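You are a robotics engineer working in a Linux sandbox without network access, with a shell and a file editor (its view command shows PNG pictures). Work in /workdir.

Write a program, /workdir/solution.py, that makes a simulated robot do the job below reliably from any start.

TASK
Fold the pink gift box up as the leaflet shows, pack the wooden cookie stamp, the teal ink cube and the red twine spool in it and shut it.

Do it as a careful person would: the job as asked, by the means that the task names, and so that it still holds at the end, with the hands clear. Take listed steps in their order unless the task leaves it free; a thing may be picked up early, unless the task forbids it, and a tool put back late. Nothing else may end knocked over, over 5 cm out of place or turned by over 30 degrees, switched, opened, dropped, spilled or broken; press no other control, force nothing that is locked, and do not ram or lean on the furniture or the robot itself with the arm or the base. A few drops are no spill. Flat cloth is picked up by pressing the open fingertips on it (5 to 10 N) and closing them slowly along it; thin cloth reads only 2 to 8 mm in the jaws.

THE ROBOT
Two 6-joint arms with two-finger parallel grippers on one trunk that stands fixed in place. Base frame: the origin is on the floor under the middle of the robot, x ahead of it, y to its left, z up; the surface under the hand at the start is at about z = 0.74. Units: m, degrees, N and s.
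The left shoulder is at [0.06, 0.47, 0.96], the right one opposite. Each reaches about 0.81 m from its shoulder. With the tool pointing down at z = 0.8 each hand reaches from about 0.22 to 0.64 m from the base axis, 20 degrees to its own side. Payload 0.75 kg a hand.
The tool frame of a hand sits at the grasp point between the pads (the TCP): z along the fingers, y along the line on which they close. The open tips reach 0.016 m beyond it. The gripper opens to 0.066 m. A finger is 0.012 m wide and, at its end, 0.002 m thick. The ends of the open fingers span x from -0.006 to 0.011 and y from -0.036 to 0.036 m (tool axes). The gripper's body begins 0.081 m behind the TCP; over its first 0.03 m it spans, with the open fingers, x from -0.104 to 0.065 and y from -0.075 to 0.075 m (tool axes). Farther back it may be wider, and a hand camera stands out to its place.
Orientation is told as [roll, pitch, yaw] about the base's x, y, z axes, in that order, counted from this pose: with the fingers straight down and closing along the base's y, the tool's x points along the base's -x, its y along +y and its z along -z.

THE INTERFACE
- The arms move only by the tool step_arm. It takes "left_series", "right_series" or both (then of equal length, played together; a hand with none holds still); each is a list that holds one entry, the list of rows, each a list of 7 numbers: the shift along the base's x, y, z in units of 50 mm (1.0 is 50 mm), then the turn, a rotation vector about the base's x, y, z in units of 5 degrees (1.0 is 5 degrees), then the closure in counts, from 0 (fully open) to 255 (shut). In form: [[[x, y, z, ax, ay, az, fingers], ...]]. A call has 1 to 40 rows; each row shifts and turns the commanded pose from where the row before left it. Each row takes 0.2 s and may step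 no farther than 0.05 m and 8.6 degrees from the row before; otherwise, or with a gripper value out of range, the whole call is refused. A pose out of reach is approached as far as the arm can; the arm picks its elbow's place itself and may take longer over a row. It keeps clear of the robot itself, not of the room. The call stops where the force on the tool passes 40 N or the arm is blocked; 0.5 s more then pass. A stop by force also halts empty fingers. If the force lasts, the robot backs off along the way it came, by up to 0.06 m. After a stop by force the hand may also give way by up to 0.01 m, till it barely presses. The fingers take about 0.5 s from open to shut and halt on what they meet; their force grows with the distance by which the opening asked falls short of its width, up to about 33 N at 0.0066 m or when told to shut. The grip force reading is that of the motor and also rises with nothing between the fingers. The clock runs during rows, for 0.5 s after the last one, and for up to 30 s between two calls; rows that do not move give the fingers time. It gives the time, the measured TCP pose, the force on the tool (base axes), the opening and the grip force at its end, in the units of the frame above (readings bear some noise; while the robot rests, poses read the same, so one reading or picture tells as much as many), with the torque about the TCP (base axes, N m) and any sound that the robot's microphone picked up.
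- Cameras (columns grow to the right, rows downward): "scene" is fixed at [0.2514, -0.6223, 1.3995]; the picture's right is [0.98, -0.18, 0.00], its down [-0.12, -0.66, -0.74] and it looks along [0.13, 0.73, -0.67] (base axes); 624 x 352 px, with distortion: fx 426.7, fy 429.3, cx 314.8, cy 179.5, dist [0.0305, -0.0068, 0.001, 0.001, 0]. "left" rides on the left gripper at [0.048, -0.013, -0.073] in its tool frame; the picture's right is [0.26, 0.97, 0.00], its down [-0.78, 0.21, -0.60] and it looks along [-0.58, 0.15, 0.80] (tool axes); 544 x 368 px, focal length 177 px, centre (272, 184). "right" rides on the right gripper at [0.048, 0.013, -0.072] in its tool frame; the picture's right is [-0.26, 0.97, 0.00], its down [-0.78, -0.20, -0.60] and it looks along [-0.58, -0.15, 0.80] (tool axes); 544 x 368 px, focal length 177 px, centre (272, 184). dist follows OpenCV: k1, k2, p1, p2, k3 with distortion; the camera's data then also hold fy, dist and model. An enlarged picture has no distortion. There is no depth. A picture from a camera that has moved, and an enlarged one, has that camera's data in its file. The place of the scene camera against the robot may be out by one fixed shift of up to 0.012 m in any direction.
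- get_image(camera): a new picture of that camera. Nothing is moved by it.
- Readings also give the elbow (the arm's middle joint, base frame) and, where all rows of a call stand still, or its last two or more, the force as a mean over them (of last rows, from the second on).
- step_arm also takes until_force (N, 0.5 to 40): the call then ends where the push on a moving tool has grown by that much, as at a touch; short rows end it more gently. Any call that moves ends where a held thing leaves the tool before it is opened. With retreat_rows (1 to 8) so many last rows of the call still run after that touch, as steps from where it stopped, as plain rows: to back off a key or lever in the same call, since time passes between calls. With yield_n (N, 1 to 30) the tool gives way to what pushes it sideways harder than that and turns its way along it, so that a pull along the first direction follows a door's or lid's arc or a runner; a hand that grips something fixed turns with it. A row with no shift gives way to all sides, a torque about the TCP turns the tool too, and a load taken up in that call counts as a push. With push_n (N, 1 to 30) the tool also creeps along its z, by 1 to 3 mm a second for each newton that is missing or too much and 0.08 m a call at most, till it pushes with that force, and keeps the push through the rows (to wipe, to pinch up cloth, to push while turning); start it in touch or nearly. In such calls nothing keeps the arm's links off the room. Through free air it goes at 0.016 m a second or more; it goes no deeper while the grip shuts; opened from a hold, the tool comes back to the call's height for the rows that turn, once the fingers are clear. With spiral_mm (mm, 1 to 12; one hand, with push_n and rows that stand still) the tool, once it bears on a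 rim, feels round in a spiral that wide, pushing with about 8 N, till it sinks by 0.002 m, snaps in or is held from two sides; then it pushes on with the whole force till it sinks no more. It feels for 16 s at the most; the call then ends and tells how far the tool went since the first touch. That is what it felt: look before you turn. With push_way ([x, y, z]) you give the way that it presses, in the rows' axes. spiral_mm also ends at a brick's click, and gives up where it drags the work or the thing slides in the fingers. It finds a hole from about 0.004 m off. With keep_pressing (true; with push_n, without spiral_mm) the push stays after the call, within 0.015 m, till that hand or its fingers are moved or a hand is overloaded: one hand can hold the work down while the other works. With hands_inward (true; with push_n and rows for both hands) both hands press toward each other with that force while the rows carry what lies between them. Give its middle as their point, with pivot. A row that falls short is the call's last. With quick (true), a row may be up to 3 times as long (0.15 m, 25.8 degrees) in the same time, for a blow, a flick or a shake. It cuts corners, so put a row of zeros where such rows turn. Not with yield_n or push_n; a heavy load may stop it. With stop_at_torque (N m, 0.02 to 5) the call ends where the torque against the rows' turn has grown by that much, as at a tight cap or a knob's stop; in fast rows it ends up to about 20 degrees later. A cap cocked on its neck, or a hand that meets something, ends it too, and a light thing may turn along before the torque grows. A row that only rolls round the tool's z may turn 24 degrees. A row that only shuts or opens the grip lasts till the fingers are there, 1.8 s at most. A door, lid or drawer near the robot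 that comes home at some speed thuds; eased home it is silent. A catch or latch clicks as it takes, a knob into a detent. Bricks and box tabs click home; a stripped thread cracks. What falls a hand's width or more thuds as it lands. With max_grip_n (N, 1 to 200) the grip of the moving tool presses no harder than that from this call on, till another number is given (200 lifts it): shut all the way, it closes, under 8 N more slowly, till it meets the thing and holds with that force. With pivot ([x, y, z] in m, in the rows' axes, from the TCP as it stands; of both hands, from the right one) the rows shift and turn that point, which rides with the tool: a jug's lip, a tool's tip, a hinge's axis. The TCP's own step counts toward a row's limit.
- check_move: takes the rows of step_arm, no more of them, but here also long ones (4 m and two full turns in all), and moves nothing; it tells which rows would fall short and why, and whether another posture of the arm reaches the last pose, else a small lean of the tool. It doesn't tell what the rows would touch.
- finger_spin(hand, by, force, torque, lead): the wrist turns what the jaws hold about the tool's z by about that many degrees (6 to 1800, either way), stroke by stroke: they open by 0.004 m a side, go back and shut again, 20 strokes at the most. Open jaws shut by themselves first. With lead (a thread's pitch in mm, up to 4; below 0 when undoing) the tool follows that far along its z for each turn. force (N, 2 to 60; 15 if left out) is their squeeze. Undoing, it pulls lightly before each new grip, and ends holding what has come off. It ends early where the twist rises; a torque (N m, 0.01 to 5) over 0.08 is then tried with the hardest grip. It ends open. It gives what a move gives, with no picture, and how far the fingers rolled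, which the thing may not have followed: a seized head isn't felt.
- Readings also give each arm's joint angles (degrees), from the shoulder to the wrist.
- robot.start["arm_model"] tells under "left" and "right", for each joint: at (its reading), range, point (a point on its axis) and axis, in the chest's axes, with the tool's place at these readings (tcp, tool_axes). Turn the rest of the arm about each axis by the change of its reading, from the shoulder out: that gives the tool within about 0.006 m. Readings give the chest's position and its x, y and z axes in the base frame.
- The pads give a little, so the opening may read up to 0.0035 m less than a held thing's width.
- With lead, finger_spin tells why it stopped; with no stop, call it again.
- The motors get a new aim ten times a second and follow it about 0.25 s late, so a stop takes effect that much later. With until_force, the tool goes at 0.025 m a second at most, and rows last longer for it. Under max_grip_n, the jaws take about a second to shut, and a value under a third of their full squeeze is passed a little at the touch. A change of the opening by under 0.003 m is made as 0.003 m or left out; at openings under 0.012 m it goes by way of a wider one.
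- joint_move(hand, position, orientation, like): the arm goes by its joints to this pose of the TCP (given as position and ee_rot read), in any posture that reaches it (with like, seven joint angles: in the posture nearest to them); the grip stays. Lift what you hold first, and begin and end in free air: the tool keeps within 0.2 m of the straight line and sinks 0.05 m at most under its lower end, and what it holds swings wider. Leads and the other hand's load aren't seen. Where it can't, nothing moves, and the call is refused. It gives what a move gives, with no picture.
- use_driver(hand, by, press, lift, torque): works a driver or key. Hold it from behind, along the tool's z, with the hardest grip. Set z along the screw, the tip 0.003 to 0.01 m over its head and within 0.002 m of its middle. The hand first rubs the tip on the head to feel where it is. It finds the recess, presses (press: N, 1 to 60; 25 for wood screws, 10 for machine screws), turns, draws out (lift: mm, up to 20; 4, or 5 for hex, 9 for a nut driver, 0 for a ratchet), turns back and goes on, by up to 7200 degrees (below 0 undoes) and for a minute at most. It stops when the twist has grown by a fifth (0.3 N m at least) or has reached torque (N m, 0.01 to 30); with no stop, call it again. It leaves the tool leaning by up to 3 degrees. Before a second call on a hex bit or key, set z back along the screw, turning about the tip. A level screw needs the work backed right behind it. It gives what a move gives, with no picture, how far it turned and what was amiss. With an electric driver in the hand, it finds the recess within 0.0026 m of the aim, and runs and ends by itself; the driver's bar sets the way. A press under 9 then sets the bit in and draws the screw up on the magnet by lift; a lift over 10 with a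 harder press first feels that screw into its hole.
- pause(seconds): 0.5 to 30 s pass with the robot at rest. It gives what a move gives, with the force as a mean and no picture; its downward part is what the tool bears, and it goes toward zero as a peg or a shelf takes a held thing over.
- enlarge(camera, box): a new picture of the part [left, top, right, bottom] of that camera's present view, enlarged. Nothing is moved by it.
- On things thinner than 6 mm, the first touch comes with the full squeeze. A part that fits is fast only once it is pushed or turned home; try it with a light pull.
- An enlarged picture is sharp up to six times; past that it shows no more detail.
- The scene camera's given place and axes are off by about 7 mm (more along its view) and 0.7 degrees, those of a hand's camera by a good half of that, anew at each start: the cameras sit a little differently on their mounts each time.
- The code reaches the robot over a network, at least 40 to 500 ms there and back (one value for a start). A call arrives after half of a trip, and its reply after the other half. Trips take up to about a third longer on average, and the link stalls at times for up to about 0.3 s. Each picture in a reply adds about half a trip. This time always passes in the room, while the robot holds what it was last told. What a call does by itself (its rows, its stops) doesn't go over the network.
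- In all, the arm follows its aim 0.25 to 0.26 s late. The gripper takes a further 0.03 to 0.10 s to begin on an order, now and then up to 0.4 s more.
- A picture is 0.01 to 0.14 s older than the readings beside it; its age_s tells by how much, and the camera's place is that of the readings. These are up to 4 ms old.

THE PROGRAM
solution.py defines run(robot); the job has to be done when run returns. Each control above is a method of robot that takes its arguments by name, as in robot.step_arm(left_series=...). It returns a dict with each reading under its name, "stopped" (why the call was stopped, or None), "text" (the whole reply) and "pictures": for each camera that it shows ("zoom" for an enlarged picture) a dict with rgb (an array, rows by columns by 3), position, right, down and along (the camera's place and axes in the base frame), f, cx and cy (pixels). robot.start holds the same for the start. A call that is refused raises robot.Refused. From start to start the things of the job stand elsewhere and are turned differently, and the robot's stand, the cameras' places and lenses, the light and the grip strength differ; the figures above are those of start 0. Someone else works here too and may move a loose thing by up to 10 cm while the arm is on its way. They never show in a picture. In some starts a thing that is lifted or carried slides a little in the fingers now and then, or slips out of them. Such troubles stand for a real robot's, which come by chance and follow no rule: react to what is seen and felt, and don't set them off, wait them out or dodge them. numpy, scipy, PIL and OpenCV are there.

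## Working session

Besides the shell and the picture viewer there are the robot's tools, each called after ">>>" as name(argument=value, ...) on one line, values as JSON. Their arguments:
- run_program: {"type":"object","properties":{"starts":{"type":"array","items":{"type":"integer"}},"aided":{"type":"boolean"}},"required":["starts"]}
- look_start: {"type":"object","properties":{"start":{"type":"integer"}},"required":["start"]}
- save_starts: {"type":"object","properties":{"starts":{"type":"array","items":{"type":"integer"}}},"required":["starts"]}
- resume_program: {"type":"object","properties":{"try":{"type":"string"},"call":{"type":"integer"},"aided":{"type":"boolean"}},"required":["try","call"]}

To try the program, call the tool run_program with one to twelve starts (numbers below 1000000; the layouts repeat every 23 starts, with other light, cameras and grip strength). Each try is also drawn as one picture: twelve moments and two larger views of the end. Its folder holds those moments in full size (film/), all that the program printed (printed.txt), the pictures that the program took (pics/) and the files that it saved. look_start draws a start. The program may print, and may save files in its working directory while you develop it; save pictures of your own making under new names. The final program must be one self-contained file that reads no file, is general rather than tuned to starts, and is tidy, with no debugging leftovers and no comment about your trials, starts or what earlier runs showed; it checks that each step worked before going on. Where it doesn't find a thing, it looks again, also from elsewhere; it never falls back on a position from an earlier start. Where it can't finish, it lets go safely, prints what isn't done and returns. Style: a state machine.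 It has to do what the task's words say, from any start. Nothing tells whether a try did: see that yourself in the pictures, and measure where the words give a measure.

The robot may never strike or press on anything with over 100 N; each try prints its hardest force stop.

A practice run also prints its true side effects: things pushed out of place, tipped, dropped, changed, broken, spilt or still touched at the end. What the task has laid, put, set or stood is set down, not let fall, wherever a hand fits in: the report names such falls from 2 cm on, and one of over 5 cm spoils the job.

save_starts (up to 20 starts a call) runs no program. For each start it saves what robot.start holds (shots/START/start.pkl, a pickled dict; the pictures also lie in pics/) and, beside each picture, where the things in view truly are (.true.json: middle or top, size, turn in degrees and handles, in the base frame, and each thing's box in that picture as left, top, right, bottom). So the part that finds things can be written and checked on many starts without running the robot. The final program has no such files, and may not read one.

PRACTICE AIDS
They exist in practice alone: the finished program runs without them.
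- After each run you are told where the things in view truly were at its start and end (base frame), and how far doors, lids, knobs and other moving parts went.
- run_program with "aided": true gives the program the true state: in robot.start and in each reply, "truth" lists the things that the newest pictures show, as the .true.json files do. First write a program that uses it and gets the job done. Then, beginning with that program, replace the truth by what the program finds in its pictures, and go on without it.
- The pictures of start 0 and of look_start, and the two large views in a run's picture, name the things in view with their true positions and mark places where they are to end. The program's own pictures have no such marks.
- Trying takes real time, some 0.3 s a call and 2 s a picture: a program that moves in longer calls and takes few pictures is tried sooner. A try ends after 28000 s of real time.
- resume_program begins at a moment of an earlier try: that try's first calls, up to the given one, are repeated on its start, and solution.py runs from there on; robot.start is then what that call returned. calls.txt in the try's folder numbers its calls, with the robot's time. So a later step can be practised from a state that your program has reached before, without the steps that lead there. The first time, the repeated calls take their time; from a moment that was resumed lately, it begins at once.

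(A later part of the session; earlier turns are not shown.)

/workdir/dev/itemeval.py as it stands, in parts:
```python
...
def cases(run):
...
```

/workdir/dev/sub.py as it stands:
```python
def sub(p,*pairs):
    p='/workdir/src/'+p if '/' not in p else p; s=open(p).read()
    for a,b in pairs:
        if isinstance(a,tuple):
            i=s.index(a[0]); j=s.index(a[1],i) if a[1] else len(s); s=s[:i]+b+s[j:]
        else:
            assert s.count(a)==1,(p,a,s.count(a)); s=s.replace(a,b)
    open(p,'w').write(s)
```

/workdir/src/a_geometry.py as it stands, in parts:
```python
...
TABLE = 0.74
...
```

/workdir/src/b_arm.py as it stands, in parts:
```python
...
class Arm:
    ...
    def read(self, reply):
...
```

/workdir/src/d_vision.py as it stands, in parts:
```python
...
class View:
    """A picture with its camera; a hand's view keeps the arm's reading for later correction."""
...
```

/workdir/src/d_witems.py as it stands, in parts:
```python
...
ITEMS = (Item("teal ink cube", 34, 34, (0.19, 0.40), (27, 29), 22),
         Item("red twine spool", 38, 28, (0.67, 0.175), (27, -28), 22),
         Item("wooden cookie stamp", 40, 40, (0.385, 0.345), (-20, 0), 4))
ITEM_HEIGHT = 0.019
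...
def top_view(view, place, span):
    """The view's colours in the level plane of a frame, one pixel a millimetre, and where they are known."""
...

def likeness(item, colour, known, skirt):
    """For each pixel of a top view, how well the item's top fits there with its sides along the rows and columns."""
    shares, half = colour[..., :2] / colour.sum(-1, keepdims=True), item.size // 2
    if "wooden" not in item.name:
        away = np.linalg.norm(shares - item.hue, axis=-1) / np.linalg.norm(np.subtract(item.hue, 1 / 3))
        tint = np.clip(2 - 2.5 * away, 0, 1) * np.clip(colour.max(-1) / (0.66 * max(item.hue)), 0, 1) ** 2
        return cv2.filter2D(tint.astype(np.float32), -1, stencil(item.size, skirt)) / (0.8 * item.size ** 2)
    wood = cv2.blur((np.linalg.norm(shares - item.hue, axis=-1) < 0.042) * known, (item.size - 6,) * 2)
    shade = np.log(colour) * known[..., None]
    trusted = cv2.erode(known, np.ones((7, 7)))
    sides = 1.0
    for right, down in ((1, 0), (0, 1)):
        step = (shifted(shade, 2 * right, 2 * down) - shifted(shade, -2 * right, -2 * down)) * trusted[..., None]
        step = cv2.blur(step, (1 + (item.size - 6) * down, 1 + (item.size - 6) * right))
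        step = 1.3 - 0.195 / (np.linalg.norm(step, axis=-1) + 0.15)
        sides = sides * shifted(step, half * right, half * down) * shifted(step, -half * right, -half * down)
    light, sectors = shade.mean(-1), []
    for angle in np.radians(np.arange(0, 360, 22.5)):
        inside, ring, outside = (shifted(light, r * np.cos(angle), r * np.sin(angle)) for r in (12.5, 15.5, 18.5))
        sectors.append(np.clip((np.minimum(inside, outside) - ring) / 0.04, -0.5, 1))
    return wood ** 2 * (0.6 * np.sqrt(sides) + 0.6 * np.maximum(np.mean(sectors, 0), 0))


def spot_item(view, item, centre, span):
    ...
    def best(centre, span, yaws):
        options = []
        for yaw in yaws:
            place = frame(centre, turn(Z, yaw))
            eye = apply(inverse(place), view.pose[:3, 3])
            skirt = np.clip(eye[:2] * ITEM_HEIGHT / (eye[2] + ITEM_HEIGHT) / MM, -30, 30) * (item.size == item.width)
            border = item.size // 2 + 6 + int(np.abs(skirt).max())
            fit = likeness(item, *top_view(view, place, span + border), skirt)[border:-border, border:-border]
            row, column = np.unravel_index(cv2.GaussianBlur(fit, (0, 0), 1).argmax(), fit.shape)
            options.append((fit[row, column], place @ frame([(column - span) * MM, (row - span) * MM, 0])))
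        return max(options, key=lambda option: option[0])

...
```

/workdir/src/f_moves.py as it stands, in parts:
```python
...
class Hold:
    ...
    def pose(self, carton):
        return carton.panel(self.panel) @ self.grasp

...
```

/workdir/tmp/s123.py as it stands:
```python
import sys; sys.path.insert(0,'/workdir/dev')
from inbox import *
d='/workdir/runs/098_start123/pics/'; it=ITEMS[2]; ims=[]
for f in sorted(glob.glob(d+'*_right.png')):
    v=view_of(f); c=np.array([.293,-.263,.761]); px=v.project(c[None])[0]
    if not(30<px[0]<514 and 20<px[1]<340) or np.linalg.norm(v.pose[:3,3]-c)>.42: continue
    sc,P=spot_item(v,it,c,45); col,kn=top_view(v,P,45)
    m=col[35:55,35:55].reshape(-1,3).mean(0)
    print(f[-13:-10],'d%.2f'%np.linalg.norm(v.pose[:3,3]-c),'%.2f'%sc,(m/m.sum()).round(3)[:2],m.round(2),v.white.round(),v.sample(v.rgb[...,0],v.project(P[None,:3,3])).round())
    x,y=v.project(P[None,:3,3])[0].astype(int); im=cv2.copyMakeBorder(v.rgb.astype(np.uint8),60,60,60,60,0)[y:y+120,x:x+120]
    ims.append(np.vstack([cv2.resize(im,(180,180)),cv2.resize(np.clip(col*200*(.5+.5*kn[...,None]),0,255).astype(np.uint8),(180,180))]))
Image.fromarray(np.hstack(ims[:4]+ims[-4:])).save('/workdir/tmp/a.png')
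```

View /workdir/tmp/a.png

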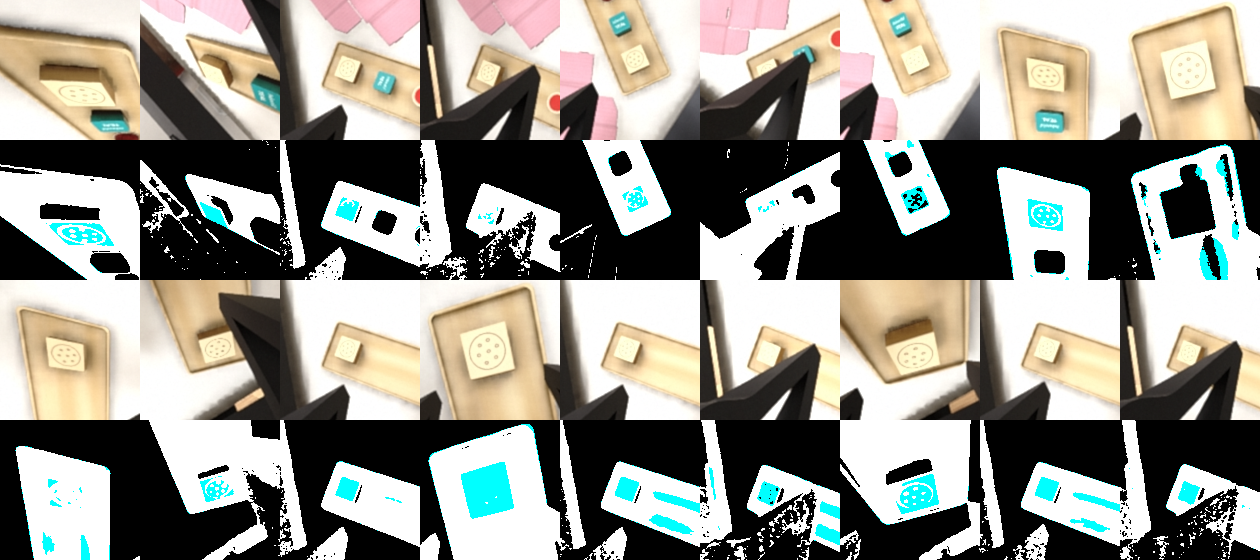

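```bash
cd /workdir && cp -r src keep/src_098 && cat dev/dv.py | head -30 && python3 - <<'EOF'
import sys; sys.path.insert(0,'/workdir/dev')
from sub import sub
sub('d_witems.py',
('def likeness(item, colour, known, skirt):','def likeness(item, colour, known, white, skirt):'),
('''    wood = cv2.blur((np.linalg.norm(shares - item.hue, axis=-1) < 0.042) * known, (item.size - 6,) * 2)
''','''    red, green, blue = (colour * white).transpose(2, 0, 1)
    bleached = (red > 232) & (green > 0.88 * red) & (green > blue + 14)
    wood = cv2.blur(((np.linalg.norm(shares - item.hue, axis=-1) < 0.042) | bleached) * known, (item.size - 6,) * 2)
'''),
('*top_view(view, place, span + border), skirt)','*top_view(view, place, span + border), view.white, skirt)'))
EOF
python3 tmp/s123.py | awk '{printf "%s:%s ", $1,$3}'
```

```text
"""Development harness: loads the source parts, logs calls."""
import glob, pickle, sys, os, time
for _f in sorted(glob.glob('/workdir/src/[a-x]_*.py')): exec(compile(open(_f).read(),_f,'exec'))
from lab import montage
np.set_printoptions(precision=2,suppress=True,linewidth=200)
SHORT=lambda n:n.replace('pink gift box ','').replace('pink gift box','box').replace('left ','L').replace('right ','R').replace(' wall','').replace(' ','_')
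class Logged:
    def __init__(s,robot): s.r=robot; s.start=robot.start; s.Refused=robot.Refused; s.log=[('start',{},robot.start)]; s.T={}; s.n=0; s.note(robot.start)
    def note(s,r):
        s.seen={SHORT(t['name']):t for t in r.get('truth',[])}; s.T.update(s.seen)
    def __getattr__(s,name):
        def f(**kw):
            r=getattr(s.r,name)(**kw); s.log.append((name,kw,r)); s.n+=1; s.note(r)
            if r.get('stopped'): print('  [%d]'%s.n,r['stopped'].split(';')[0].replace('stopped in ','')[:90])
            if 'out of reach' in r.get('text',''): print('  [%d] REACH'%s.n,r['text'].split('out of reach')[1].split('(')[1].split('\n')[0][:80])
            for k in r:
                if k=='heard' and type(s.r).__name__!='Fake': print('  [%d] SOUND'%s.n,k,r[k])
            return r
        return f
    def angles(s): return ' '.join('%s=%.1f'%(n,t['now']) for n,t in s.seen.items() if 'now' in t and abs(t['now'])>.25)+(' | box %s yaw %.0f tilt %s'%(s.seen['box']['centre'],s.seen['box']['yaw']+90,s.seen['box']['tilt']) if 'box' in s.seen else '')
    def save(s): pickle.dump(s.log,open('log.pkl','wb'))
def zoom_at(B,sc,P,size):
    v=View(sc); (u,w_),d=v.project(np.array(P,float)); w=size*v.focal[0]/d/2; h=w*352/624
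    u=np.clip(u,w,624-w); w_=np.clip(w_,h,352-h)
    return B.call('enlarge',camera='scene',box=[float(x) for x in(u-w,w_-h,u+w,w_+h)])['pictures']['zoom']
def pics(run,sel=None):
    log=load_log(run)
    return [p['rgb'] for l in log[1:] for k,p in l[2].get('pictures',{}).items() if sel is None or k in sel]
def lastrun(): return sorted(glob.glob('/workdir/runs/*'))[-1]
os.makedirs('/workdir/ckpt',exist_ok=True)
020:0.33 024:0.38 028:0.23 041:0.01 077:0.70 082:0.64 097:0.75 107:0.24 127:0.50 132:0.55 146:0.55 583:1.14 630:1.22 633:1.26 679:1.22 682:1.05 689:1.23 692:1.11 698:1.10 701:0.85 705:0.61 709:0.53 722:0.70 730:0.25 748:0.53 752:0.63 758:1.21 761:1.21 765:0.54 769:0.47 775:1.19 779:0.62 792:0.51 796:0.53 802:1.19 805:0.80 819:0.71 823:0.46 829:1.19 832:0.88 845:0.49 849:0.47 855:1.22 859:0.81 872:0.52 876:0.55 882:1.15 885:0.58 898:0.81 905:1.23 908:1.25 912:0.59 916:0.47 
```

```bash
cd /workdir && cat > dev/gaineval.py <<'EOF'
"""gaineval.py runs: item scores with the pictures brightened; old = keep/src_098"""
import sys; sys.path.insert(0,'/workdir/dev')
from itemeval import *
old=dict(vars(dv)); exec(compile(open('/workdir/keep/src_098/d_witems.py').read(),'old','exec'),old)
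def brighter(v,g):
    w=copy(v); p=dict(rgb=np.clip(v.rgb*g,0,255),f=v.focal[0],fy=v.focal[1],cx=v.centre[0]+.5,cy=v.centre[1]+.5,dist=v.dist,right=v.pose[:3,0],down=v.pose[:3,1],along=v.pose[:3,2],position=v.pose[:3,3])
    return View(p)
if __name__=='__main__':
  for run in sys.argv[1:]:
    for n,state,v,it,c,box in cases(run):
        if 'wooden' not in it.name: continue
        row='%s %d %s w%d'%(run,n,state[:5],v.white[0])
        for top in (0,235,255,275):
            w=brighter(v,top/v.white[0]) if top else v
            row+=' |'
            for f in (old['spot_item'],dv.spot_item):
                sc,P=f(w,it,np.array([c[0]+.02,c[1]-.02,TABLE+ITEM_HEIGHT+.002]),130); e=np.linalg.norm(P[:2,3]-c[:2])*1e3
                row+=' %.2f%s'%(sc,'(e%.0f)'%e if e>3 else '')
        print(row,flush=True)
EOF
ls -d runs/09[1-6]*; time python3 dev/gaineval.py $(ls -d runs/096* runs/091* | sed 's/runs\/0\([0-9]*\)_start/\1./' | head -9)
```

```text
runs/091_start73
runs/091_start75
runs/091_start79
runs/091_start80
runs/091_start81
runs/091_start82
runs/091_start83
runs/091_start84
runs/091_start85
runs/091_start86
runs/091_start87
runs/091_start88
runs/092_start73
runs/092_start75
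runs/092_start79
runs/092_start80
runs/092_start81
runs/092_start82
runs/092_start83
runs/092_start84
runs/092_start86
runs/092_start88
runs/093_start100
runs/093_start20
runs/093_start21
runs/093_start22
runs/093_start92
runs/093_start93
runs/093_start94
runs/093_start95
runs/093_start96
runs/093_start97
runs/093_start98
runs/093_start99
runs/094_start20
runs/094_start92
runs/094_start99
runs/095_start99
runs/096_start18
runs/096_start20
runs/096_start21
runs/096_start5
runs/096_start92
runs/096_start93
runs/096_start96
runs/096_start99
91.73 60 find_ w168 | 1.19(e3) 1.19(e3) | 1.17(e3) 1.17(e3) | 0.84(e3) 1.11(e3) | 0.34(e38) 1.02(e3)
91.73 568 fetch w172 | 0.23(e48) 0.23(e48) | 0.23(e56) 0.23(e56) | 0.23(e56) 0.23(e56) | 0.23(e47) 0.23(e47)
91.73 571 fetch w171 | 1.28(e4) 1.28(e4) | 1.28(e4) 1.28(e4) | 1.28(e4) 1.28(e4) | 1.27(e4) 1.27(e4)
91.73 593 stow_ w162 | 0.66 0.66 | 0.67 0.67 | 0.83 0.83 | 0.95 0.95
91.73 611 stow_ w172 | 1.42 1.42 | 1.42 1.42 | 1.42 1.42 | 1.41 1.41
91.75 58 find_ w236 | 0.66 0.66 | 0.66 0.66 | 0.64 0.64 | 0.44 0.44
91.75 574 fetch w230 | 0.44 0.44 | 0.44 0.44 | 0.18(e34) 0.19(e41) | 0.17(e42) 0.19(e42)
91.75 577 fetch w208 | 1.34 1.34 | 1.34 1.34 | 1.34 1.34 | 0.95 0.95
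91.75 599 stow_ w203 | 1.10 1.10 | 1.10 1.10 | 1.05 1.09 | 0.27(e61) 0.80
91.75 617 stow_ w177 | 1.41 1.41 | 1.42 1.42 | 1.40 1.43 | 0.62 1.42
91.79 57 find_ w210 | 1.34 1.34 | 1.33 1.33 | 0.97 1.32 | 0.50(e116) 1.30
91.79 551 fetch w196 | 0.10(e96) 0.10(e96) | 0.10(e96) 0.21(e145) | 0.10(e96) 0.20(e145) | 0.08(e128) 0.18(e146)
91.79 554 fetch w207 | 1.38 1.38 | 1.38 1.38 | 1.38 1.38 | 1.36 1.37
91.79 576 stow_ w161 | 1.11 1.11 | 1.11 1.11 | 1.10 1.10 | 1.06 1.06
91.79 594 stow_ w179 | 1.28 1.28 | 1.28 1.28 | 1.42 1.42 | 1.42 1.42
91.80 57 find_ w184 | 1.26 1.26 | 1.26 1.26 | 1.08 1.08 | 0.50(e110) 0.70
91.80 573 fetch w173 | 0.42 0.42 | 0.44 0.44 | 0.46 0.46 | 0.31(e48) 0.31(e48)
91.80 576 fetch w167 | 1.36(e3) 1.36(e3) | 1.36(e3) 1.36(e3) | 0.29(e38) 0.33(e3) | 0.26(e38) 1.17(e3)
91.80 598 stow_ w211 | 0.94 0.94 | 0.94 0.94 | 0.93 0.93 | 0.64 0.89
91.80 616 stow_ w213 | 1.41 1.41 | 1.41 1.41 | 1.41 1.41 | 1.38 1.41
91.81 58 find_ w171 | 0.82(e7) 0.82(e7) | 0.82(e7) 0.82(e7) | 0.77(e7) 0.77(e7) | 0.46(e39) 0.74(e7)
91.81 546 fetch w169 | 0.58(e4) 0.58(e4) | 0.58(e4) 0.58(e4) | 0.55(e4) 0.56(e4) | 0.22(e39) 0.55(e4)
91.81 549 fetch w185 | 1.30(e6) 1.30(e6) | 1.30(e6) 1.30(e6) | 1.35(e6) 1.35(e6) | 1.37(e6) 1.37(e6)
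91.81 571 stow_ w149 | 0.62(e3) 0.62(e3) | 0.66(e3) 0.66(e3) | 0.87(e3) 0.87(e3) | 0.93(e3) 0.93(e3)
91.81 587 stow_ w136 | 1.36 1.36 | 1.36 1.36 | 1.43 1.43 | 0.96 1.43
91.82 60 find_ w197 | 1.24 1.24 | 0.43(e114) 1.18 | 0.43(e114) 1.15 | 0.43(e114) 1.09
91.82 562 fetch w190 | 0.40(e25) 0.40(e25) | 0.38(e50) 0.41(e25) | 0.38(e50) 0.40(e25) | 0.40(e50) 0.40(e50)
91.82 565 fetch w213 | 1.23 1.23 | 1.24 1.24 | 0.33(e44) 1.24 | 0.32(e44) 1.22
91.82 584 stow_ w171 | 1.05 1.05 | 1.05 1.05 | 1.05 1.05 | 1.03 1.05
91.82 601 stow_ w196 | 1.44 1.44 | 1.44 1.44 | 1.44 1.44 | 1.44 1.44
91.83 119 find_ w174 | 0.90 0.90 | 0.85 0.85 | 0.45 0.79 | 0.38(e43) 0.71
91.83 649 fetch w175 | 0.13(e146) 0.13(e146) | 0.13(e152) 0.13(e152) | 0.13(e152) 0.13(e152) | 0.13(e152) 0.13(e152)
91.83 652 fetch w223 | 1.23 1.23 | 1.27 1.27 | 1.27 1.27 | 1.27 1.27
91.83 674 stow_ w189 | 1.13 1.13 | 1.13 1.13 | 1.13 1.13 | 1.13 1.13
91.83 692 stow_ w200 | 1.42 1.42 | 1.42 1.42 | 1.26 1.42 | 0.45 1.41
91.84 63 find_ w189 | 1.27(e4) 1.27(e4) | 1.27(e4) 1.27(e4) | 1.24(e4) 1.24(e4) | 0.82(e4) 1.20(e4)
91.84 625 fetch w193 | 0.96 0.96 | 0.96 0.96 | 0.96 0.96 | 0.93 0.93
91.84 628 fetch w199 | 1.33 1.33 | 1.33 1.33 | 1.33 1.33 | 1.33 1.33
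91.84 650 stow_ w169 | 0.97 0.97 | 0.98 0.98 | 0.99 0.99 | 1.00 1.00
91.84 665 stow_ w161 | 1.39 1.39 | 1.39 1.39 | 1.39 1.39 | 1.34 1.38
91.85 58 find_ w209 | 1.14 1.14 | 1.14 1.14 | 1.12 1.12 | 0.46(e116) 1.07
91.85 588 fetch w205 | 0.15(e45) 0.15(e45) | 0.15(e45) 0.15(e45) | 0.16(e45) 0.16(e45) | 0.15(e45) 0.16(e45)
91.85 591 fetch w193 | 1.36 1.36 | 1.36 1.36 | 1.36 1.36 | 1.36 1.36
91.85 613 stow_ w202 | 0.93 0.93 | 0.93 0.93 | 0.93 0.93 | 0.81 0.91
91.85 631 stow_ w214 | 1.37 1.37 | 1.37 1.37 | 1.36 1.36 | 0.75 1.35
real	1m21.778s
user	1m22.193s
sys	0m1.522s
```

```bash
cd /workdir && python3 - <<'EOF'
import sys; sys.path.insert(0,'/workdir/dev')
from sub import sub
sub('d_witems.py',
('''    bleached = (red > 232) & (green > 0.88 * red) & (green > blue + 14)
    wood = cv2.blur(((np.linalg.norm(shares - item.hue, axis=-1) < 0.042) | bleached) * known, (item.size - 6,) * 2)
''','''    bleached = (red > 190) & (np.abs(green / red - 0.94) < 0.1) & (green - blue > np.where(red > 232, 14, 26))
    wood = cv2.blur(((np.linalg.norm(shares - item.hue, axis=-1) < 0.042) | bleached) * known, (item.size - 6,) * 2)
'''))
EOF
cat > dev/gain2.py <<'EOF'
import sys; sys.path.insert(0,'/workdir/dev')
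from gaineval import *
H={}; FP={}
for run in sys.argv[1:]:
    for n,state,v,it,c,box in cases(run):
        for top in (0,250,275):
            w=brighter(v,top/v.white[0]) if top else v
            for tag,f in (('old',old['spot_item']),('new',dv.spot_item)):
                if tag=='new' or 'wooden' in it.name:
                    sc,P=f(w,it,np.array([c[0]+.02,c[1]-.02,TABLE+ITEM_HEIGHT+.002]),100); e=np.linalg.norm(P[:2,3]-c[:2])*1e3
                    H.setdefault((it.name,top,tag),[]).append((sc,e))
                if 'teal' in it.name and state=='stow_item':
                    sc,P=f(w,ITEMS[2],np.array([c[0],c[1]+.03,TABLE+ITEM_HEIGHT+.002]),130); FP.setdefault((top,tag),[]).append(sc)
for k,r in H.items():
    r=np.array(r); print(k,len(r),'hit',((r[:,0]>.55)&(r[:,1]<9)).sum(),'wrong',((r[:,0]>.55)&(r[:,1]>=9)).sum(),'median %.2f'%np.median(r[:,0]))
for k,r in FP.items(): print(k,np.sort(r)[-5:])
EOF
R=$(ls -d runs/096* runs/091* | sed 's/runs\/0\([0-9]*\)_start/\1./'); (python3 dev/gain2.py $(echo $R | cut -d' ' -f1-6) > tmp/g1.txt &  python3 dev/gain2.py $(echo $R | cut -d' ' -f7-12) > tmp/g2.txt; wait); cat tmp/g1.txt tmp/g2.txt;  python3 tmp/s123.py | awk '{printf "%s:%s ", $1,$3}'
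```

```text
('teal ink cube', 0, 'new') 30 hit 28 wrong 0 median 1.16
('teal ink cube', 250, 'new') 30 hit 28 wrong 0 median 1.13
('teal ink cube', 275, 'new') 30 hit 28 wrong 0 median 1.15
('red twine spool', 0, 'new') 30 hit 30 wrong 0 median 1.04
('red twine spool', 250, 'new') 30 hit 30 wrong 0 median 1.03
('red twine spool', 275, 'new') 30 hit 30 wrong 0 median 1.03
('wooden cookie stamp', 0, 'old') 30 hit 25 wrong 0 median 1.21
('wooden cookie stamp', 0, 'new') 30 hit 25 wrong 0 median 1.21
('wooden cookie stamp', 250, 'old') 30 hit 22 wrong 0 median 1.05
('wooden cookie stamp', 250, 'new') 30 hit 25 wrong 0 median 1.14
('wooden cookie stamp', 275, 'old') 30 hit 15 wrong 0 median 0.56
('wooden cookie stamp', 275, 'new') 30 hit 23 wrong 0 median 1.06
(0, 'old') [0.15 0.15 0.18 0.19 0.25]
(0, 'new') [0.15 0.15 0.18 0.19 0.25]
(250, 'old') [0.15 0.17 0.18 0.19 0.25]
(250, 'new') [0.18 0.18 0.18 0.19 0.25]
(275, 'old') [0.15 0.16 0.17 0.19 0.32]
(275, 'new') [0.17 0.19 0.19 0.2  0.26]
('teal ink cube', 0, 'new') 34 hit 33 wrong 0 median 1.17
('teal ink cube', 250, 'new') 34 hit 33 wrong 0 median 1.17
('teal ink cube', 275, 'new') 34 hit 33 wrong 0 median 1.16
('red twine spool', 0, 'new') 31 hit 29 wrong 0 median 1.04
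('red twine spool', 250, 'new') 31 hit 29 wrong 0 median 1.03
('red twine spool', 275, 'new') 31 hit 29 wrong 0 median 1.03
('wooden cookie stamp', 0, 'old') 31 hit 28 wrong 0 median 1.13
('wooden cookie stamp', 0, 'new') 31 hit 28 wrong 0 median 1.13
('wooden cookie stamp', 250, 'old') 31 hit 24 wrong 0 median 0.97
('wooden cookie stamp', 250, 'new') 31 hit 27 wrong 0 median 1.09
('wooden cookie stamp', 275, 'old') 31 hit 18 wrong 1 median 0.75
('wooden cookie stamp', 275, 'new') 31 hit 25 wrong 0 median 0.98
(0, 'old') [0.19 0.19 0.27 0.33 0.45]
(0, 'new') [0.19 0.21 0.27 0.33 0.45]
(250, 'old') [0.19 0.19 0.27 0.35 0.39]
(250, 'new') [0.21 0.21 0.26 0.27 0.41]
(275, 'old') [0.19 0.2  0.27 0.34 0.35]
(275, 'new') [0.2  0.22 0.26 0.29 0.39]
020:0.33 024:0.38 028:0.23 041:0.01 077:0.70 082:0.64 097:0.75 107:0.24 127:0.50 132:0.55 146:0.55 583:1.14 630:1.22 633:1.26 679:1.22 682:1.05 689:1.23 692:1.11 698:1.10 701:0.85 705:0.61 709:0.53 722:0.70 730:0.25 748:0.53 752:0.63 758:1.21 761:1.24 765:0.54 769:0.47 775:1.19 779:0.62 792:0.51 796:0.53 802:1.19 805:0.80 819:0.71 823:0.46 829:1.19 832:0.88 845:0.49 849:0.47 855:1.22 859:0.81 872:0.52 876:0.55 882:1.15 885:0.58 898:0.81 905:1.23 908:1.25 912:0.59 916:0.47 
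```

```bash
cd /workdir && sed -n 1,75p src/c_blank.py; grep -n "^def grip_corner" -B32 -A45 src/f_moves.py
```

```text
# The box: x runs toward the lid and y to the left of the flat blank, in mm

def mirrored(half):
    return half + [(x, -y) for x, y in half[::-1] if y != 0]


HALF_OUTLINE = [
    (-111.8, 0), (-113.1, 5), (-116.8, 8.6), (-121.7, 9.8), (-121.7, 90), (-119.5, 90), (-118.2, 120),
    (-104, 145), (-66.3, 145), (-61.5, 140.5), (-61, 93), (-59.5, 95), (-59.8, 157.5), (-56, 157.5),
    (-53.3, 224), (-42.5, 224), (-40, 226.6), (-22, 226.6), (-19.5, 224), (19.5, 224), (22, 226.6),
    (40, 226.6), (42.5, 224), (53.3, 224), (56, 157.5), (59.8, 157.5), (59.5, 95), (61, 93),
    (61.5, 140.5), (66.3, 145), (104, 145), (118.2, 120), (119.5, 92), (122, 90), (124.5, 84),
    (126.5, 93), (130, 100.8), (140.4, 113.6), (154.3, 125.3), (172.5, 137), (211, 137), (230, 84),
    (238, 84), (238, 78.7), (272, 78.7), (282, 77), (290, 71), (294, 63), (295, 55), (295, 0)]
OUTLINE = np.array(mirrored(HALF_OUTLINE)) * MM


def lying(x, y, yaw):
    """Frame of a thing that lies on the table."""
    return frame([x, y, TABLE], rotation([0, 0, yaw]))


def side_panels(side, s):
    """The panels on one side of the blank: parent, a point of the crease, outward heading, corners."""
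    ear = [(61, 90), (61.5, 140.5), (66.3, 145), (104, 145), (118.2, 120), (119.5, 90)]
    wing = [(124.5, 82.5), (126.5, 93), (130, 100.8), (140.4, 113.6), (154.3, 125.3), (172.5, 137),
            (211, 137), (230, 82.5)]
    panels = {
        "front ear": ("front", (-90, 90), [(-x, y) for x, y in ear]),
        "back ear": ("back", (90, 90), ear),
        "outer": ("base", (0, 93.3), [(-59.7, 93.3), (-59.7, 156.4), (59.7, 156.4), (59.7, 93.3)]),
        "top": (side + " outer", (0, 156.4), [(-56, 156.4), (-56, 163), (56, 163), (56, 156.4)]),
        "inner": (side + " top", (0, 163), [(-56, 163), (-53.3, 224), (53.3, 224), (56, 163)]),
        "wing": ("lid", (180, 82.5), wing)}
    return {f"{side} {name}": (parent, (x, s * y), 90 * s, [(u, s * v) for u, v in corners])
            for name, (parent, (x, y), corners) in panels.items()}


PANELS = {
    "base": (None, (0, 0), 0, mirrored([(-59, 93.3), (59, 93.3)])),
    "front": ("base", (-59, 0), 180, mirrored([(-121.7, 90), (-59, 90)])),
    "back": ("base", (59, 0), 0, mirrored([(59, 90), (122, 90)])),
    "lid": ("back", (122, 0), 0, mirrored([(122, 82.5), (237, 82.5)])),
    "tuck": ("lid", (237, 0), 0, mirrored([(237, 78.7)] + HALF_OUTLINE[-6:-1])),
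    **side_panels("left", 1), **side_panels("right", -1)}


def borders(corners):
    """Outward normals and distances of a convex panel's edges."""
    corners = np.array(corners) * MM
    normals = (np.roll(corners, -1, 0) - corners)[:, ::-1] * [1, -1]
    normals /= np.linalg.norm(normals, axis=1, keepdims=True)
    normals *= np.sign(((corners - corners.mean(0)) * normals).sum(1))[:, None]
    return normals, (corners * normals).sum(1)


BORDERS = {name: borders(panel[3]) for name, panel in PANELS.items()}


def family(name):
    """A panel and all that hang on it."""
    return [name] + [kin for child, panel in PANELS.items() if panel[0] == name for kin in family(child)]


class Carton:
    """The box as far as it is folded: its place on the table and the angle of every crease."""

    def __init__(self, place, angles=None):
        self.place = np.array(place, float)
        self.angles = {name: 0.0 for name in PANELS} | (angles or {})
        self.frames = {}
        self.coming = []                       # later shapes that the arms are to leave room for

    def bent(self, angles):
        return Carton(self.place, self.angles | angles)
542-            wrist = turn(slope(90 - steep), sideways) @ slope(-steep)
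543-            return hand_at(place, tip, wrist, hand * slope(90 - steep), hand * offset)
544-
545-        def leading(angle, off=0.0):
546-            tip = rounding(angle, radius, off)
547-            gap = np.clip((tip[2] + 9) * MM / np.cos(np.radians(steep)), 0, OPEN_GAP)
548-            return Stance(leaned(carton.crease("tuck"), tip, steep, gap / 2), gap)
549-
550-        corner = turn(Y, -115) @ [radius, 0, -1.5]
551-        width = (corner[2] + 1.5) / np.cos(np.radians(steep))
552-        spot = [115, 0, 0] + corner - width * slope(90 - steep)
553-
554-        def cornering(lid, steep=steep, gap=0.0, force=0.0):
555-            back = np.interp(lid, (top, 70), (carton.angles["back"], 90))
556-            pose = leaned(carton.bent({"back": back, "lid": lid}).flap("lid"), spot, steep, -(gap or width * MM) / 2)
557-            return Stance(pose, gap, -force * Z)
558-
559-        last, gripping = cornering(90, 90, OPEN_GAP), (top, steep, width * MM + 0.003)
560-        if ajar:
561-            first = cornering(rest - 2, 56, OPEN_GAP)
562-            push = [cornering(*shape) for shape in np.linspace((rest, 56, 0.05), gripping, 5)]
563-        else:
564-            first = leading(carton.angles["tuck"], 14)
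565-            push = [*(leading(angle) for angle in np.linspace(carton.angles["tuck"], 100, 4)[1:]), cornering(*gripping)]
566-        yield Course(
567-            start=[first._replace(pose=backed(first.pose, 0.05))], near=[first], push=push,
568-            swing=[cornering(lid, force=4) for lid in np.linspace(top, 70, 7)],
569-            press=[cornering(71, steep + 18, width * MM + 0.008), cornering(74, steep + 34, OPEN_GAP),
570-                   cornering(80, 87, OPEN_GAP), last],
571-            leave=[last._replace(pose=raised(last.pose, 0.06))])
572-
573-
574:def grip_corner(body, carton):
575-    """The left hand takes the corner between lid and tuck; gives the course for shutting."""
576-    arm = body.left
577-    course = approach(body, arm, shut_courses(carton), carton, ["lid", "tuck"], 5)
578-    body.follow(arm, course.push, 0.04, 1.5)
579-    body.squeeze(arm, 0, 6, max_grip_n=10)
580-    return course
581-
582-
583-def swing_lid_shut(body, course):
584-    arm = body.left
585-    for stance in course.swing[::2] + course.press:
586-        body.go({arm: [stance]}, 0.04)
587-    for force in (12, 18, 24, 28):
588-        height = arm.pose[2, 3]
589-        body.press(arm, -force * Z)
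590-        body.call("pause", seconds=3)
591-        if force > 12 and height - arm.pose[2, 3] < 0.001:
592-            break
593-    body.press(arm, -3 * Z)
594-    body.go({arm: course.leave}, 0.05)
595-
596-
597-def steps_between(old, new):
598-    """Frames that lead from one to another in steps too short for anything to pass through the box unnoticed."""
599-    distance, angle = apart(old, new)
600-    count = int(max(distance / 0.025, angle / 10)) + 1
601-    return [blend(old, new, (k + 1) / count) for k in range(count)]
602-
603-
604-def transfer_course(item, grasp, places, height, slack=0.032):
605-    """The stances that take an item, in a grasp, through some frames of its top; it is carried at a height."""
606-    def holding(place, slack=0.0, out=0.0):
607-        return Stance(backed(place @ grasp, out), min(width + slack, OPEN_GAP))
608-
609-    source, goal, (width, tall) = places[0], places[-1], bulk(item, places[0])
610-    way = [raised(place, TABLE + tall + height - place[2, 3]) for place in places]
611-    way[1:] = [place for old, new in zip(way, way[1:]) for place in steps_between(old, new)]
612-    return Course(start=[holding(source, OPEN_GAP, 0.07)], near=[holding(source, slack, 0.02)],
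613-                  grip=[holding(source, slack)], carry=[holding(place) for place in way],
614-                  lower=[holding(raised(goal, 0.012))], place=[holding(raised(goal, -0.001))],
615-                  leave=[holding(place, 0.009) for place in (goal, raised(goal, 0.03), way[-2])])
616-
617-
618-def grasp_at(heading, lean, hand):
619-    """Tip frame, in that of an item's top, with the fingers level on two sides of it."""
```

```bash
cd /workdir && sed -n 583,640p src/f_moves.py; sed -n 205,301p src/d_vision.py
```

```text
def swing_lid_shut(body, course):
    arm = body.left
    for stance in course.swing[::2] + course.press:
        body.go({arm: [stance]}, 0.04)
    for force in (12, 18, 24, 28):
        height = arm.pose[2, 3]
        body.press(arm, -force * Z)
        body.call("pause", seconds=3)
        if force > 12 and height - arm.pose[2, 3] < 0.001:
            break
    body.press(arm, -3 * Z)
    body.go({arm: course.leave}, 0.05)


def steps_between(old, new):
    """Frames that lead from one to another in steps too short for anything to pass through the box unnoticed."""
    distance, angle = apart(old, new)
    count = int(max(distance / 0.025, angle / 10)) + 1
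    return [blend(old, new, (k + 1) / count) for k in range(count)]


def transfer_course(item, grasp, places, height, slack=0.032):
    """The stances that take an item, in a grasp, through some frames of its top; it is carried at a height."""
    def holding(place, slack=0.0, out=0.0):
        return Stance(backed(place @ grasp, out), min(width + slack, OPEN_GAP))

    source, goal, (width, tall) = places[0], places[-1], bulk(item, places[0])
    way = [raised(place, TABLE + tall + height - place[2, 3]) for place in places]
    way[1:] = [place for old, new in zip(way, way[1:]) for place in steps_between(old, new)]
    return Course(start=[holding(source, OPEN_GAP, 0.07)], near=[holding(source, slack, 0.02)],
                  grip=[holding(source, slack)], carry=[holding(place) for place in way],
                  lower=[holding(raised(goal, 0.012))], place=[holding(raised(goal, -0.001))],
                  leave=[holding(place, 0.009) for place in (goal, raised(goal, 0.03), way[-2])])


def grasp_at(heading, lean, hand):
    """Tip frame, in that of an item's top, with the fingers level on two sides of it."""
    return frame([0, 0, -0.011], hand_axes(heading, lean, 90 * hand))


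def headings(item, place):
    return range(0, 360, 180 if bulk(item, place)[1] > ITEM_HEIGHT else 90 if item.width == item.size else 30)


def fetch_courses(item, source, relays):
    """The right hand brings an item to one of some relays: spots on the table, each with a turn of the item."""
    for relay, heading, lean, hand in product(relays, headings(item, source), (0, 15, 28, 40), (1, -1)):
        yield transfer_course(item, grasp_at(heading, lean, hand), [source, relayed(item, source, *relay)], 0.036)


def relayed(item, source, spot, spin):
    return frame([*spot, TABLE + bulk(item, source)[1]], turn(Z, spin) @ source[:3, :3])


def inside(carton, place):
    return (np.abs(apply(inverse(carton.base), place[:3, 3])[:2]) < [0.052, 0.08]).all()


        rims.keep(slice(None, None, 3))
        points = rims.points(carton) - carton.base[:3, 3]
        for k, yaw in enumerate(yaws):
            for s in (1, -1):
                probes = (points - s * 0.7 * step * rims.across) @ turn(Z, yaw).T + carton.base[:3, 3]
                scores[k] += s * view.sample(view.evidence, view.project(probes + grid[:, None])).sum(1)
    k, best = np.unravel_index(scores.argmax(), scores.shape)
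    return Carton(carton.place + [*grid[best, :2], np.radians(yaws[k])], carton.angles)


def silhouette(view, carton):
    mask = np.zeros(view.pink.shape, np.uint8)
    for name, panel in PANELS.items():
        corners = apply(carton.panel(name), np.c_[panel[3], np.zeros(len(panel[3]))] * MM)
        if ((corners - view.pose[:3, 3]) @ view.pose[:3, 2]).min() > 0.01:
            cv2.fillConvexPoly(mask, np.round(view.project(corners) * 4).astype(np.int32), 1, shift=2)
    return mask


def scan(views, carton, name, angles):
    """The box with one crease at that of some angles which the views bear out best, by its borders and its area."""
    def score(angle):
        bent = carton.bent({name: angle})
        return sum((Rims(view, bent, names=carton.shown).support(2) - 0.45).sum()
                   + (silhouette(view, bent) * view.evidence).sum() / 40 for view in views)

    expected = carton.angles[name]
    return carton.bent({name: max(angles, key=lambda angle: score(angle) - abs(angle - expected) / 15)})


def refine(views, carton, names, reaches):
    """Fit the place and the angles of the named panels to their borders; each camera may be a little off."""
    free = [name for name in names if name != "base"]
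    prior = np.r_[carton.place, [carton.angles[name] for name in free], np.zeros(3 * len(views))]
    spread = np.r_[0.004, 0.004, 0.03, [PLAY.get(name.split()[-1], 1.5) for name in free], [0.0002] * 3 * len(views)]

    def state(x):
        poses = [frame(drift) @ view.pose for view, drift in zip(views, x[3 + len(free):].reshape(-1, 3))]
        return Carton(x[:3], carton.angles | dict(zip(free, x[3:]))), poses

    def misses(x):
        box, poses = state(x)
        return np.concatenate([rims.misses(box, pose) for rims, pose in zip(found, poses)])

    x = prior
    for reach in reaches:
        box, poses = state(x)
        found = [Rims(view, box, pose, names).snap(reach) for view, pose in zip(views, poses)]
        x = robust_fit(misses, x, spread, max(0.7, reach / 3), 3, prior)
    return state(x)[0]


PLAY = {"outer": 1.0, "top": 0.3, "inner": 0.3, "lid": 1.5, "back": 3, "front": 2.5, "wing": 4, "tuck": 1.0}


def agreement(views, carton, names, reach=2):
    """The share of the named panels' borders that the views bear out, and how many points they could show."""
    support = np.concatenate([Rims(view, carton, names=names).support(reach) for view in views])
    return support.sum() / max(len(support), 1), len(support)


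def unexplained(views, carton):
    """The share of the pink around the box that its silhouette does not cover."""
    inside = outside = 1
    for view in views:
        pink, mask = (view.evidence > 0.15).astype(np.uint8), silhouette(view, carton)
        patches = cv2.connectedComponents(cv2.erode(pink, np.ones((3, 3))))[1]
        joined = np.isin(patches, patches[mask > 0]) & (patches > 0)
        inside, outside = inside + joined.sum(), outside + (joined > cv2.dilate(mask, np.ones((7, 7)))).sum()
    return outside / inside


def track(views, carton, doubts):
    """Find the box again: first its place, by the panels that are sure, then each doubtful crease within its range.
    Gives how well the views bear it out, and the box."""
    unsure = [kin for name in doubts for kin in family(name)]
    sure, found = [name for name in carton.shown if name not in unsure], []
    for search, enough in ((None, 0.7), ((0.13, 45, 0.013), 0.3), ((0.21, 180, 0.015), 0)):
        box = sweep(views, carton, sure, *search) if search else carton
        fits = [refine(views, sweep(views, box, sure, 0.016, 6, 0.004), sure, (8, 5, 3)), refine(views, box, sure, (4, 3))]
        box = max(fits, key=lambda fit: agreement(views, fit, sure, 1)[0] - unexplained(views, fit))
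        for name in list(doubts) * min(len(doubts), 2):
            box = scan(views, box, name, np.arange(doubts[name][0], doubts[name][1] + 1, 5))
        box = refine(views, box, box.shown, (5, 3, 2))
        found.append((agreement(views, box, box.shown)[0] - 2 * unexplained(views, box), box))
        if max(share for share, _ in found) > enough:
            break
    return max(found, key=lambda pair: pair[0])


def vagueness(lens, pose, carton, names):
    """How poorly a camera at this pose would tell the box's place and the angles of the named creases."""
    rims = Rims(lens, carton, pose, carton.shown)
    changes = [carton.moved(carton.place + step) for step in np.diag([MM, MM, 0.008])]
    changes += [carton.bent({name: carton.angles[name] + 2}) for name in names]
    jac = np.column_stack([rims.misses(change, pose) for change in changes])
    return np.trace(np.linalg.inv(jac.T @ jac + 0.1 * np.eye(len(changes))))
```

```bash
cd /workdir && for d in runs/091* runs/096* runs/089* runs/088*; do [ -f $d/trace.txt ] && (echo -n "$d: "; grep -A1 "check_lid" $d/trace.txt | grep -v "check_lid\|^--" | cut -c1-110 | tr '\n' ' '; echo); done 2>/dev/null | grep "~"; cat dev/ot.py | head -30
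```

```text
runs/091_start73:      lid=92 tuck=88 Lw=103 |369 217 -188  ~ 0.99 0.98 err 0.1 0.2 0.2 lid92:+3 Lt82:+3 
runs/091_start75:      lid=92 tuck=88 Li=95 Lw=104 Rt=81 Ri=98 |368 224 -189  ~ 0.99 err -0.6 -1.0 0.1 Rt81:+4 Ri98:-3 
runs/091_start79:      lid=92 tuck=88 Lw=104 Rt=89 Ri=90 |369 215 -189  ~ 0.99 err 0.2 -1.0 0.1 Rt89:-4 Ri90:+5 
runs/091_start80:      F=89 lid=92 tuck=88 Li=95 Lw=104 Ri=98 |365 228 -187  ~ 0.99 err -0.5 0.6 0.2 Lt81:+4 Rt81:+4 Ri98:-4 Rw1 
runs/091_start81:      lid=91 tuck=88 Li=95 Lw=104 |367 227 -189  ~ 0.99 err 0.8 -0.1 0.2 Lt93:-8 
runs/091_start82:      lid=92 tuck=88 Li=95 Lw=103 Rt=82 |359 220 -189  ~ 0.99 err 1.3 -1.1 0.2 Lt80:+5 
runs/091_start83:      F=89 lid=92 tuck=88 Lw=103 Rt=81 |368 228 -187  ~ 0.99 err 1.5 0.7 0.3 B91:-5 lid92:+4 Rt81:+4 
runs/091_start84:      lid=92 tuck=88 Lw=104 Rt=81 Ri=98 |373 218 -190  ~ 1.00 err -0.1 -1.4 0.1 Lt82:+3 Rt81:+4 Ri98:-3 
runs/091_start85:      lid=92 tuck=88 Lw=104 Rt=81 Ri=98 |367 227 -184  ~ 0.99 err -0.0 -2.3 0.2 Rt81:+4 Ri98:-4 
runs/091_start86:      F=89 lid=92 tuck=88 Lw=104 |356 225 -188  ~ 1.00 err -0.3 3.0 -0.1 lid92:+3 Rw103:-3 
runs/091_start87:      F=89 lid=92 tuck=88 Li=95 Lw=104 Rt=81 Ri=98 |372 225 -186  ~ 0.99 err -0.1 -0.4 -0.0 Lt80:+5 Rt81:+4 
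runs/091_start88:      lid=92 tuck=88 Lw=103 Rt=81 Ri=98 |361 226 -187  ~ 0.94 0.95 err 2.3 -0.5 0.2 Lt81:+4 Li98:-4 Rt81:+4 
runs/089_start25:      lid=1 tuck=63 Lw=103 Rt=82 Ri=98 |431 222 -176  ~ 0.59 0.83 0.76 err 0.5 0.2 0.0 tuck63:+27 Lt80:+5 Li99:      lid=91 tuck=88 Li=99 |424 223 -176  ~ 0.99 0.99 err 0.5 2.4 -0.1 Lt80:+5 Li99:-4 Rt82:+3 
runs/089_start34:      lid=5 Li=95 Lw=103 Ri=98 |420 238 -172  ~ 0.57 0.79 0.76 err 0.7 -0.1 0.9 tuck61:+29 Lt81:+4 Rt81:+4 Ri98      lid=92 tuck=88 |418 238 -171  ~ 0.99 err 0.4 0.6 0.2 B91:-5 Lt81:+4 Rt81:+4 Ri98:-3 
runs/089_start57:      lid=5 Li=95 Lw=103 Ri=98 |428 226 -173  ~ 0.71 0.69 0.76 err 1.0 -0.3 0.0 tuck63:+27 Lt81:+4 Rt81:+4 Ri98      lid=91 tuck=88 Lt=81 Li=99 |428 226 -173  ~ 0.99 0.99 err 0.6 0.5 0.0 B91:-6 Lt81:+4 Li99:-4 Rt81:+4 Ri98 
runs/089_start58:      lid=89 tuck=90 Lt=85 Lw=104 |378 224 -190  ~ 0.99  
runs/089_start59:      lid=92 tuck=88 Li=95 Lw=104 |356 221 -190  ~ 0.99 err -0.1 -1.2 -0.1 Lt81:+4 
runs/089_start62:      lid=91 tuck=88 Lw=104 Rt=81 Ri=99 |373 225 -187  ~ 0.99 err -0.1 -1.9 0.3 Rt81:+4 Ri99:-4 
runs/089_start64:      lid=92 tuck=90 Li=95 Lw=103 Rt=80 Ri=99 |375 215 -192  ~ 0.99 err 0.4 -0.1 -0.1 B91:-5 lid92:+4 Lt81:+4 R 
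runs/088_start36:      lid=92 tuck=88 Li=95 Lw=104 Rt=80 Ri=99 |373 217 -189  ~ 0.99 err -0.5 0.7 0.4 Lt80:+4 Rt80:+5 Ri99:-4 
runs/088_start38:      lid=91 tuck=88 Lw=102 |371 225 -187  ~ 0.99 err 0.2 0.4 0.0 B91:-9 Lt90:-5 Li89:+6 
runs/088_start39:      F=89 lid=91 tuck=88 Lw=104 Rt=81 Ri=98 |362 221 -188  ~ 1.00 err -0.3 -2.0 0.0 lid91:+4 Lt82:+3 Rt81:+4 R 
runs/088_start50:      lid=92 tuck=88 Lt=85 Li=95 Lw=104 Rt=81 Ri=98 |373 224 -188  ~ 1.00 err -0.4 0.3 0.1 lid92:+3 Rt81:+4 Ri9 
runs/088_start51:      lid=92 tuck=88 Li=95 Lw=104 Rt=81 Ri=98 |358 221 -187  ~ 0.98 err 0.4 -0.4 0.3 lid92:-4 Lt81:+4 Rt81:+4 R 
runs/088_start54:      lid=92 tuck=88 Lw=104 Rt=82 |376 221 -189  ~ 0.99 err -1.0 -1.1 0.2  
runs/088_start56:      F=89 lid=91 tuck=88 Li=95 Lw=104 |363 221 -187  ~ 1.00 err 1.1 -0.8 -0.0 lid91:+4 Lt81:+4 
"""Offline replays of the observations of runs."""
import sys; sys.path.insert(0,'/workdir/dev')
from dj import *
from vt import draw
def observations(run):
    d=rundir(run); S,_=pickle.load(open(d+'/states.pkl','rb')); log=load_log(d); n0=min(S)-1
    for o in pickle.load(open(d+'/obs.pkl','rb')):
        o['views']=[View(log[n-n0][2]['pictures'][c],pickle.loads(S[n])[0][c]) for n in range(o['n0']+1,o['n']+1) if log[n-n0][0]=='get_image' for c in [log[n-n0][1]['camera']]]
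        ch=o['changes'] or {}; c=Carton(*o['before']).bent({n:a[0] for n,a in ch.items()}); o['expected']=c if o['place'] is None else c.moved(o['place'])
        o['doubts']={n:a[1:] for n,a in ch.items() if a[1:]}; o['true']=o['truth'] and Carton(*o['truth'])
        if o['views']: yield o
if __name__=='__main__':
    ims=[]; want=[int(x) for x in sys.argv[2:]]
    for k,o in enumerate(observations(sys.argv[1])):
        if want and k not in want: continue
        sh,c=dv.track(o['views'],o['expected'],o['doubts'])
        print(k,o['n'],len(o['views']),'%.2f'%sh,short(c,list(o['doubts']) or ['back']),'err',o['true'] and diff(c,o['true'],o['seen'],3))
        if want: ims+=[draw(v,c,2,c.shown) for v in o['views'][:1]]
    if want: montage(ims,2,'/workdir/tmp/a.png',.72)
```

```bash
cd /workdir && sed -n 522,548p src/f_moves.py; tail -22 runs/098_start124/calls.txt | cut -c1-150; ls runs/098_start124/pics | tail -8
```

```text
def flatten_wing(body, arm, carton, side):
    """Pinch a wing flat on the lid, from behind the lid's plane on, and keep hold; gives the course for letting go."""
    name, skews = side + " wing", -sign_of(side) * np.array([0, 15, 30, 45])
    carton = carton.bent({name: min(carton.angles[name], -2)})
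    courses = round_courses(carton, name, skews, (105, 120, 135, 150, 165, 178))
    course = approach(body, arm, courses, carton, [name, "lid"], 10)
    body.go({arm: course.push + course.close}, 0.04, max_grip_n=200)
    body.squeeze(arm, 0, 4)
    return course


def shut_courses(carton):
    """One fingertip takes the tuck round till the wings stop it; at a lid that stands ajar, both squeeze it round.
    The fingers grip the corner between lid and tuck and swing it down till the tuck is in; then the one on the lid
    presses it home."""
    rest = carton.angles["lid"]
    ajar, top = rest > 30, min(rest, 42)
    radius = 24 if ajar else 38
    for steep, sideways, hand in product((38, 46), (0, 20, -20), (1, -1)):
        def leaned(place, tip, steep, offset):
            wrist = turn(slope(90 - steep), sideways) @ slope(-steep)
            return hand_at(place, tip, wrist, hand * slope(90 - steep), hand * offset)

        def leading(angle, off=0.0):
            tip = rounding(angle, radius, off)
            gap = np.clip((tip[2] + 9) * MM / np.cos(np.radians(steep)), 0, OPEN_GAP)
            return Stance(leaned(carton.crease("tuck"), tip, steep, gap / 2), gap)
705 1523.2 s step_arm
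706 1524.2 s step_arm
707 1526.3 s step_arm
708 1528.3 s step_arm
709 1530.6 s step_arm
710 1532.6 s step_arm
711 1533.7 s step_arm
712 1534.7 s step_arm
713 1535.9 s step_arm
714 1537.3 s step_arm
715 1541.1 s pause
716 1542.4 s step_arm
717 1546.2 s pause
718 1547.6 s step_arm
719 1549.6 s step_arm
720 1551.5 s step_arm
721 1553.2 s joint_move
722 1556.2 s step_arm
723 1559.3 s step_arm
724 1560.6 s pause
725 1560.9 s get_image
726 1565.9 s step_arm
722_left.json
722_left.png
740_right.json
740_right.png
756_left.json
756_left.png
786_left.json
786_left.png
```

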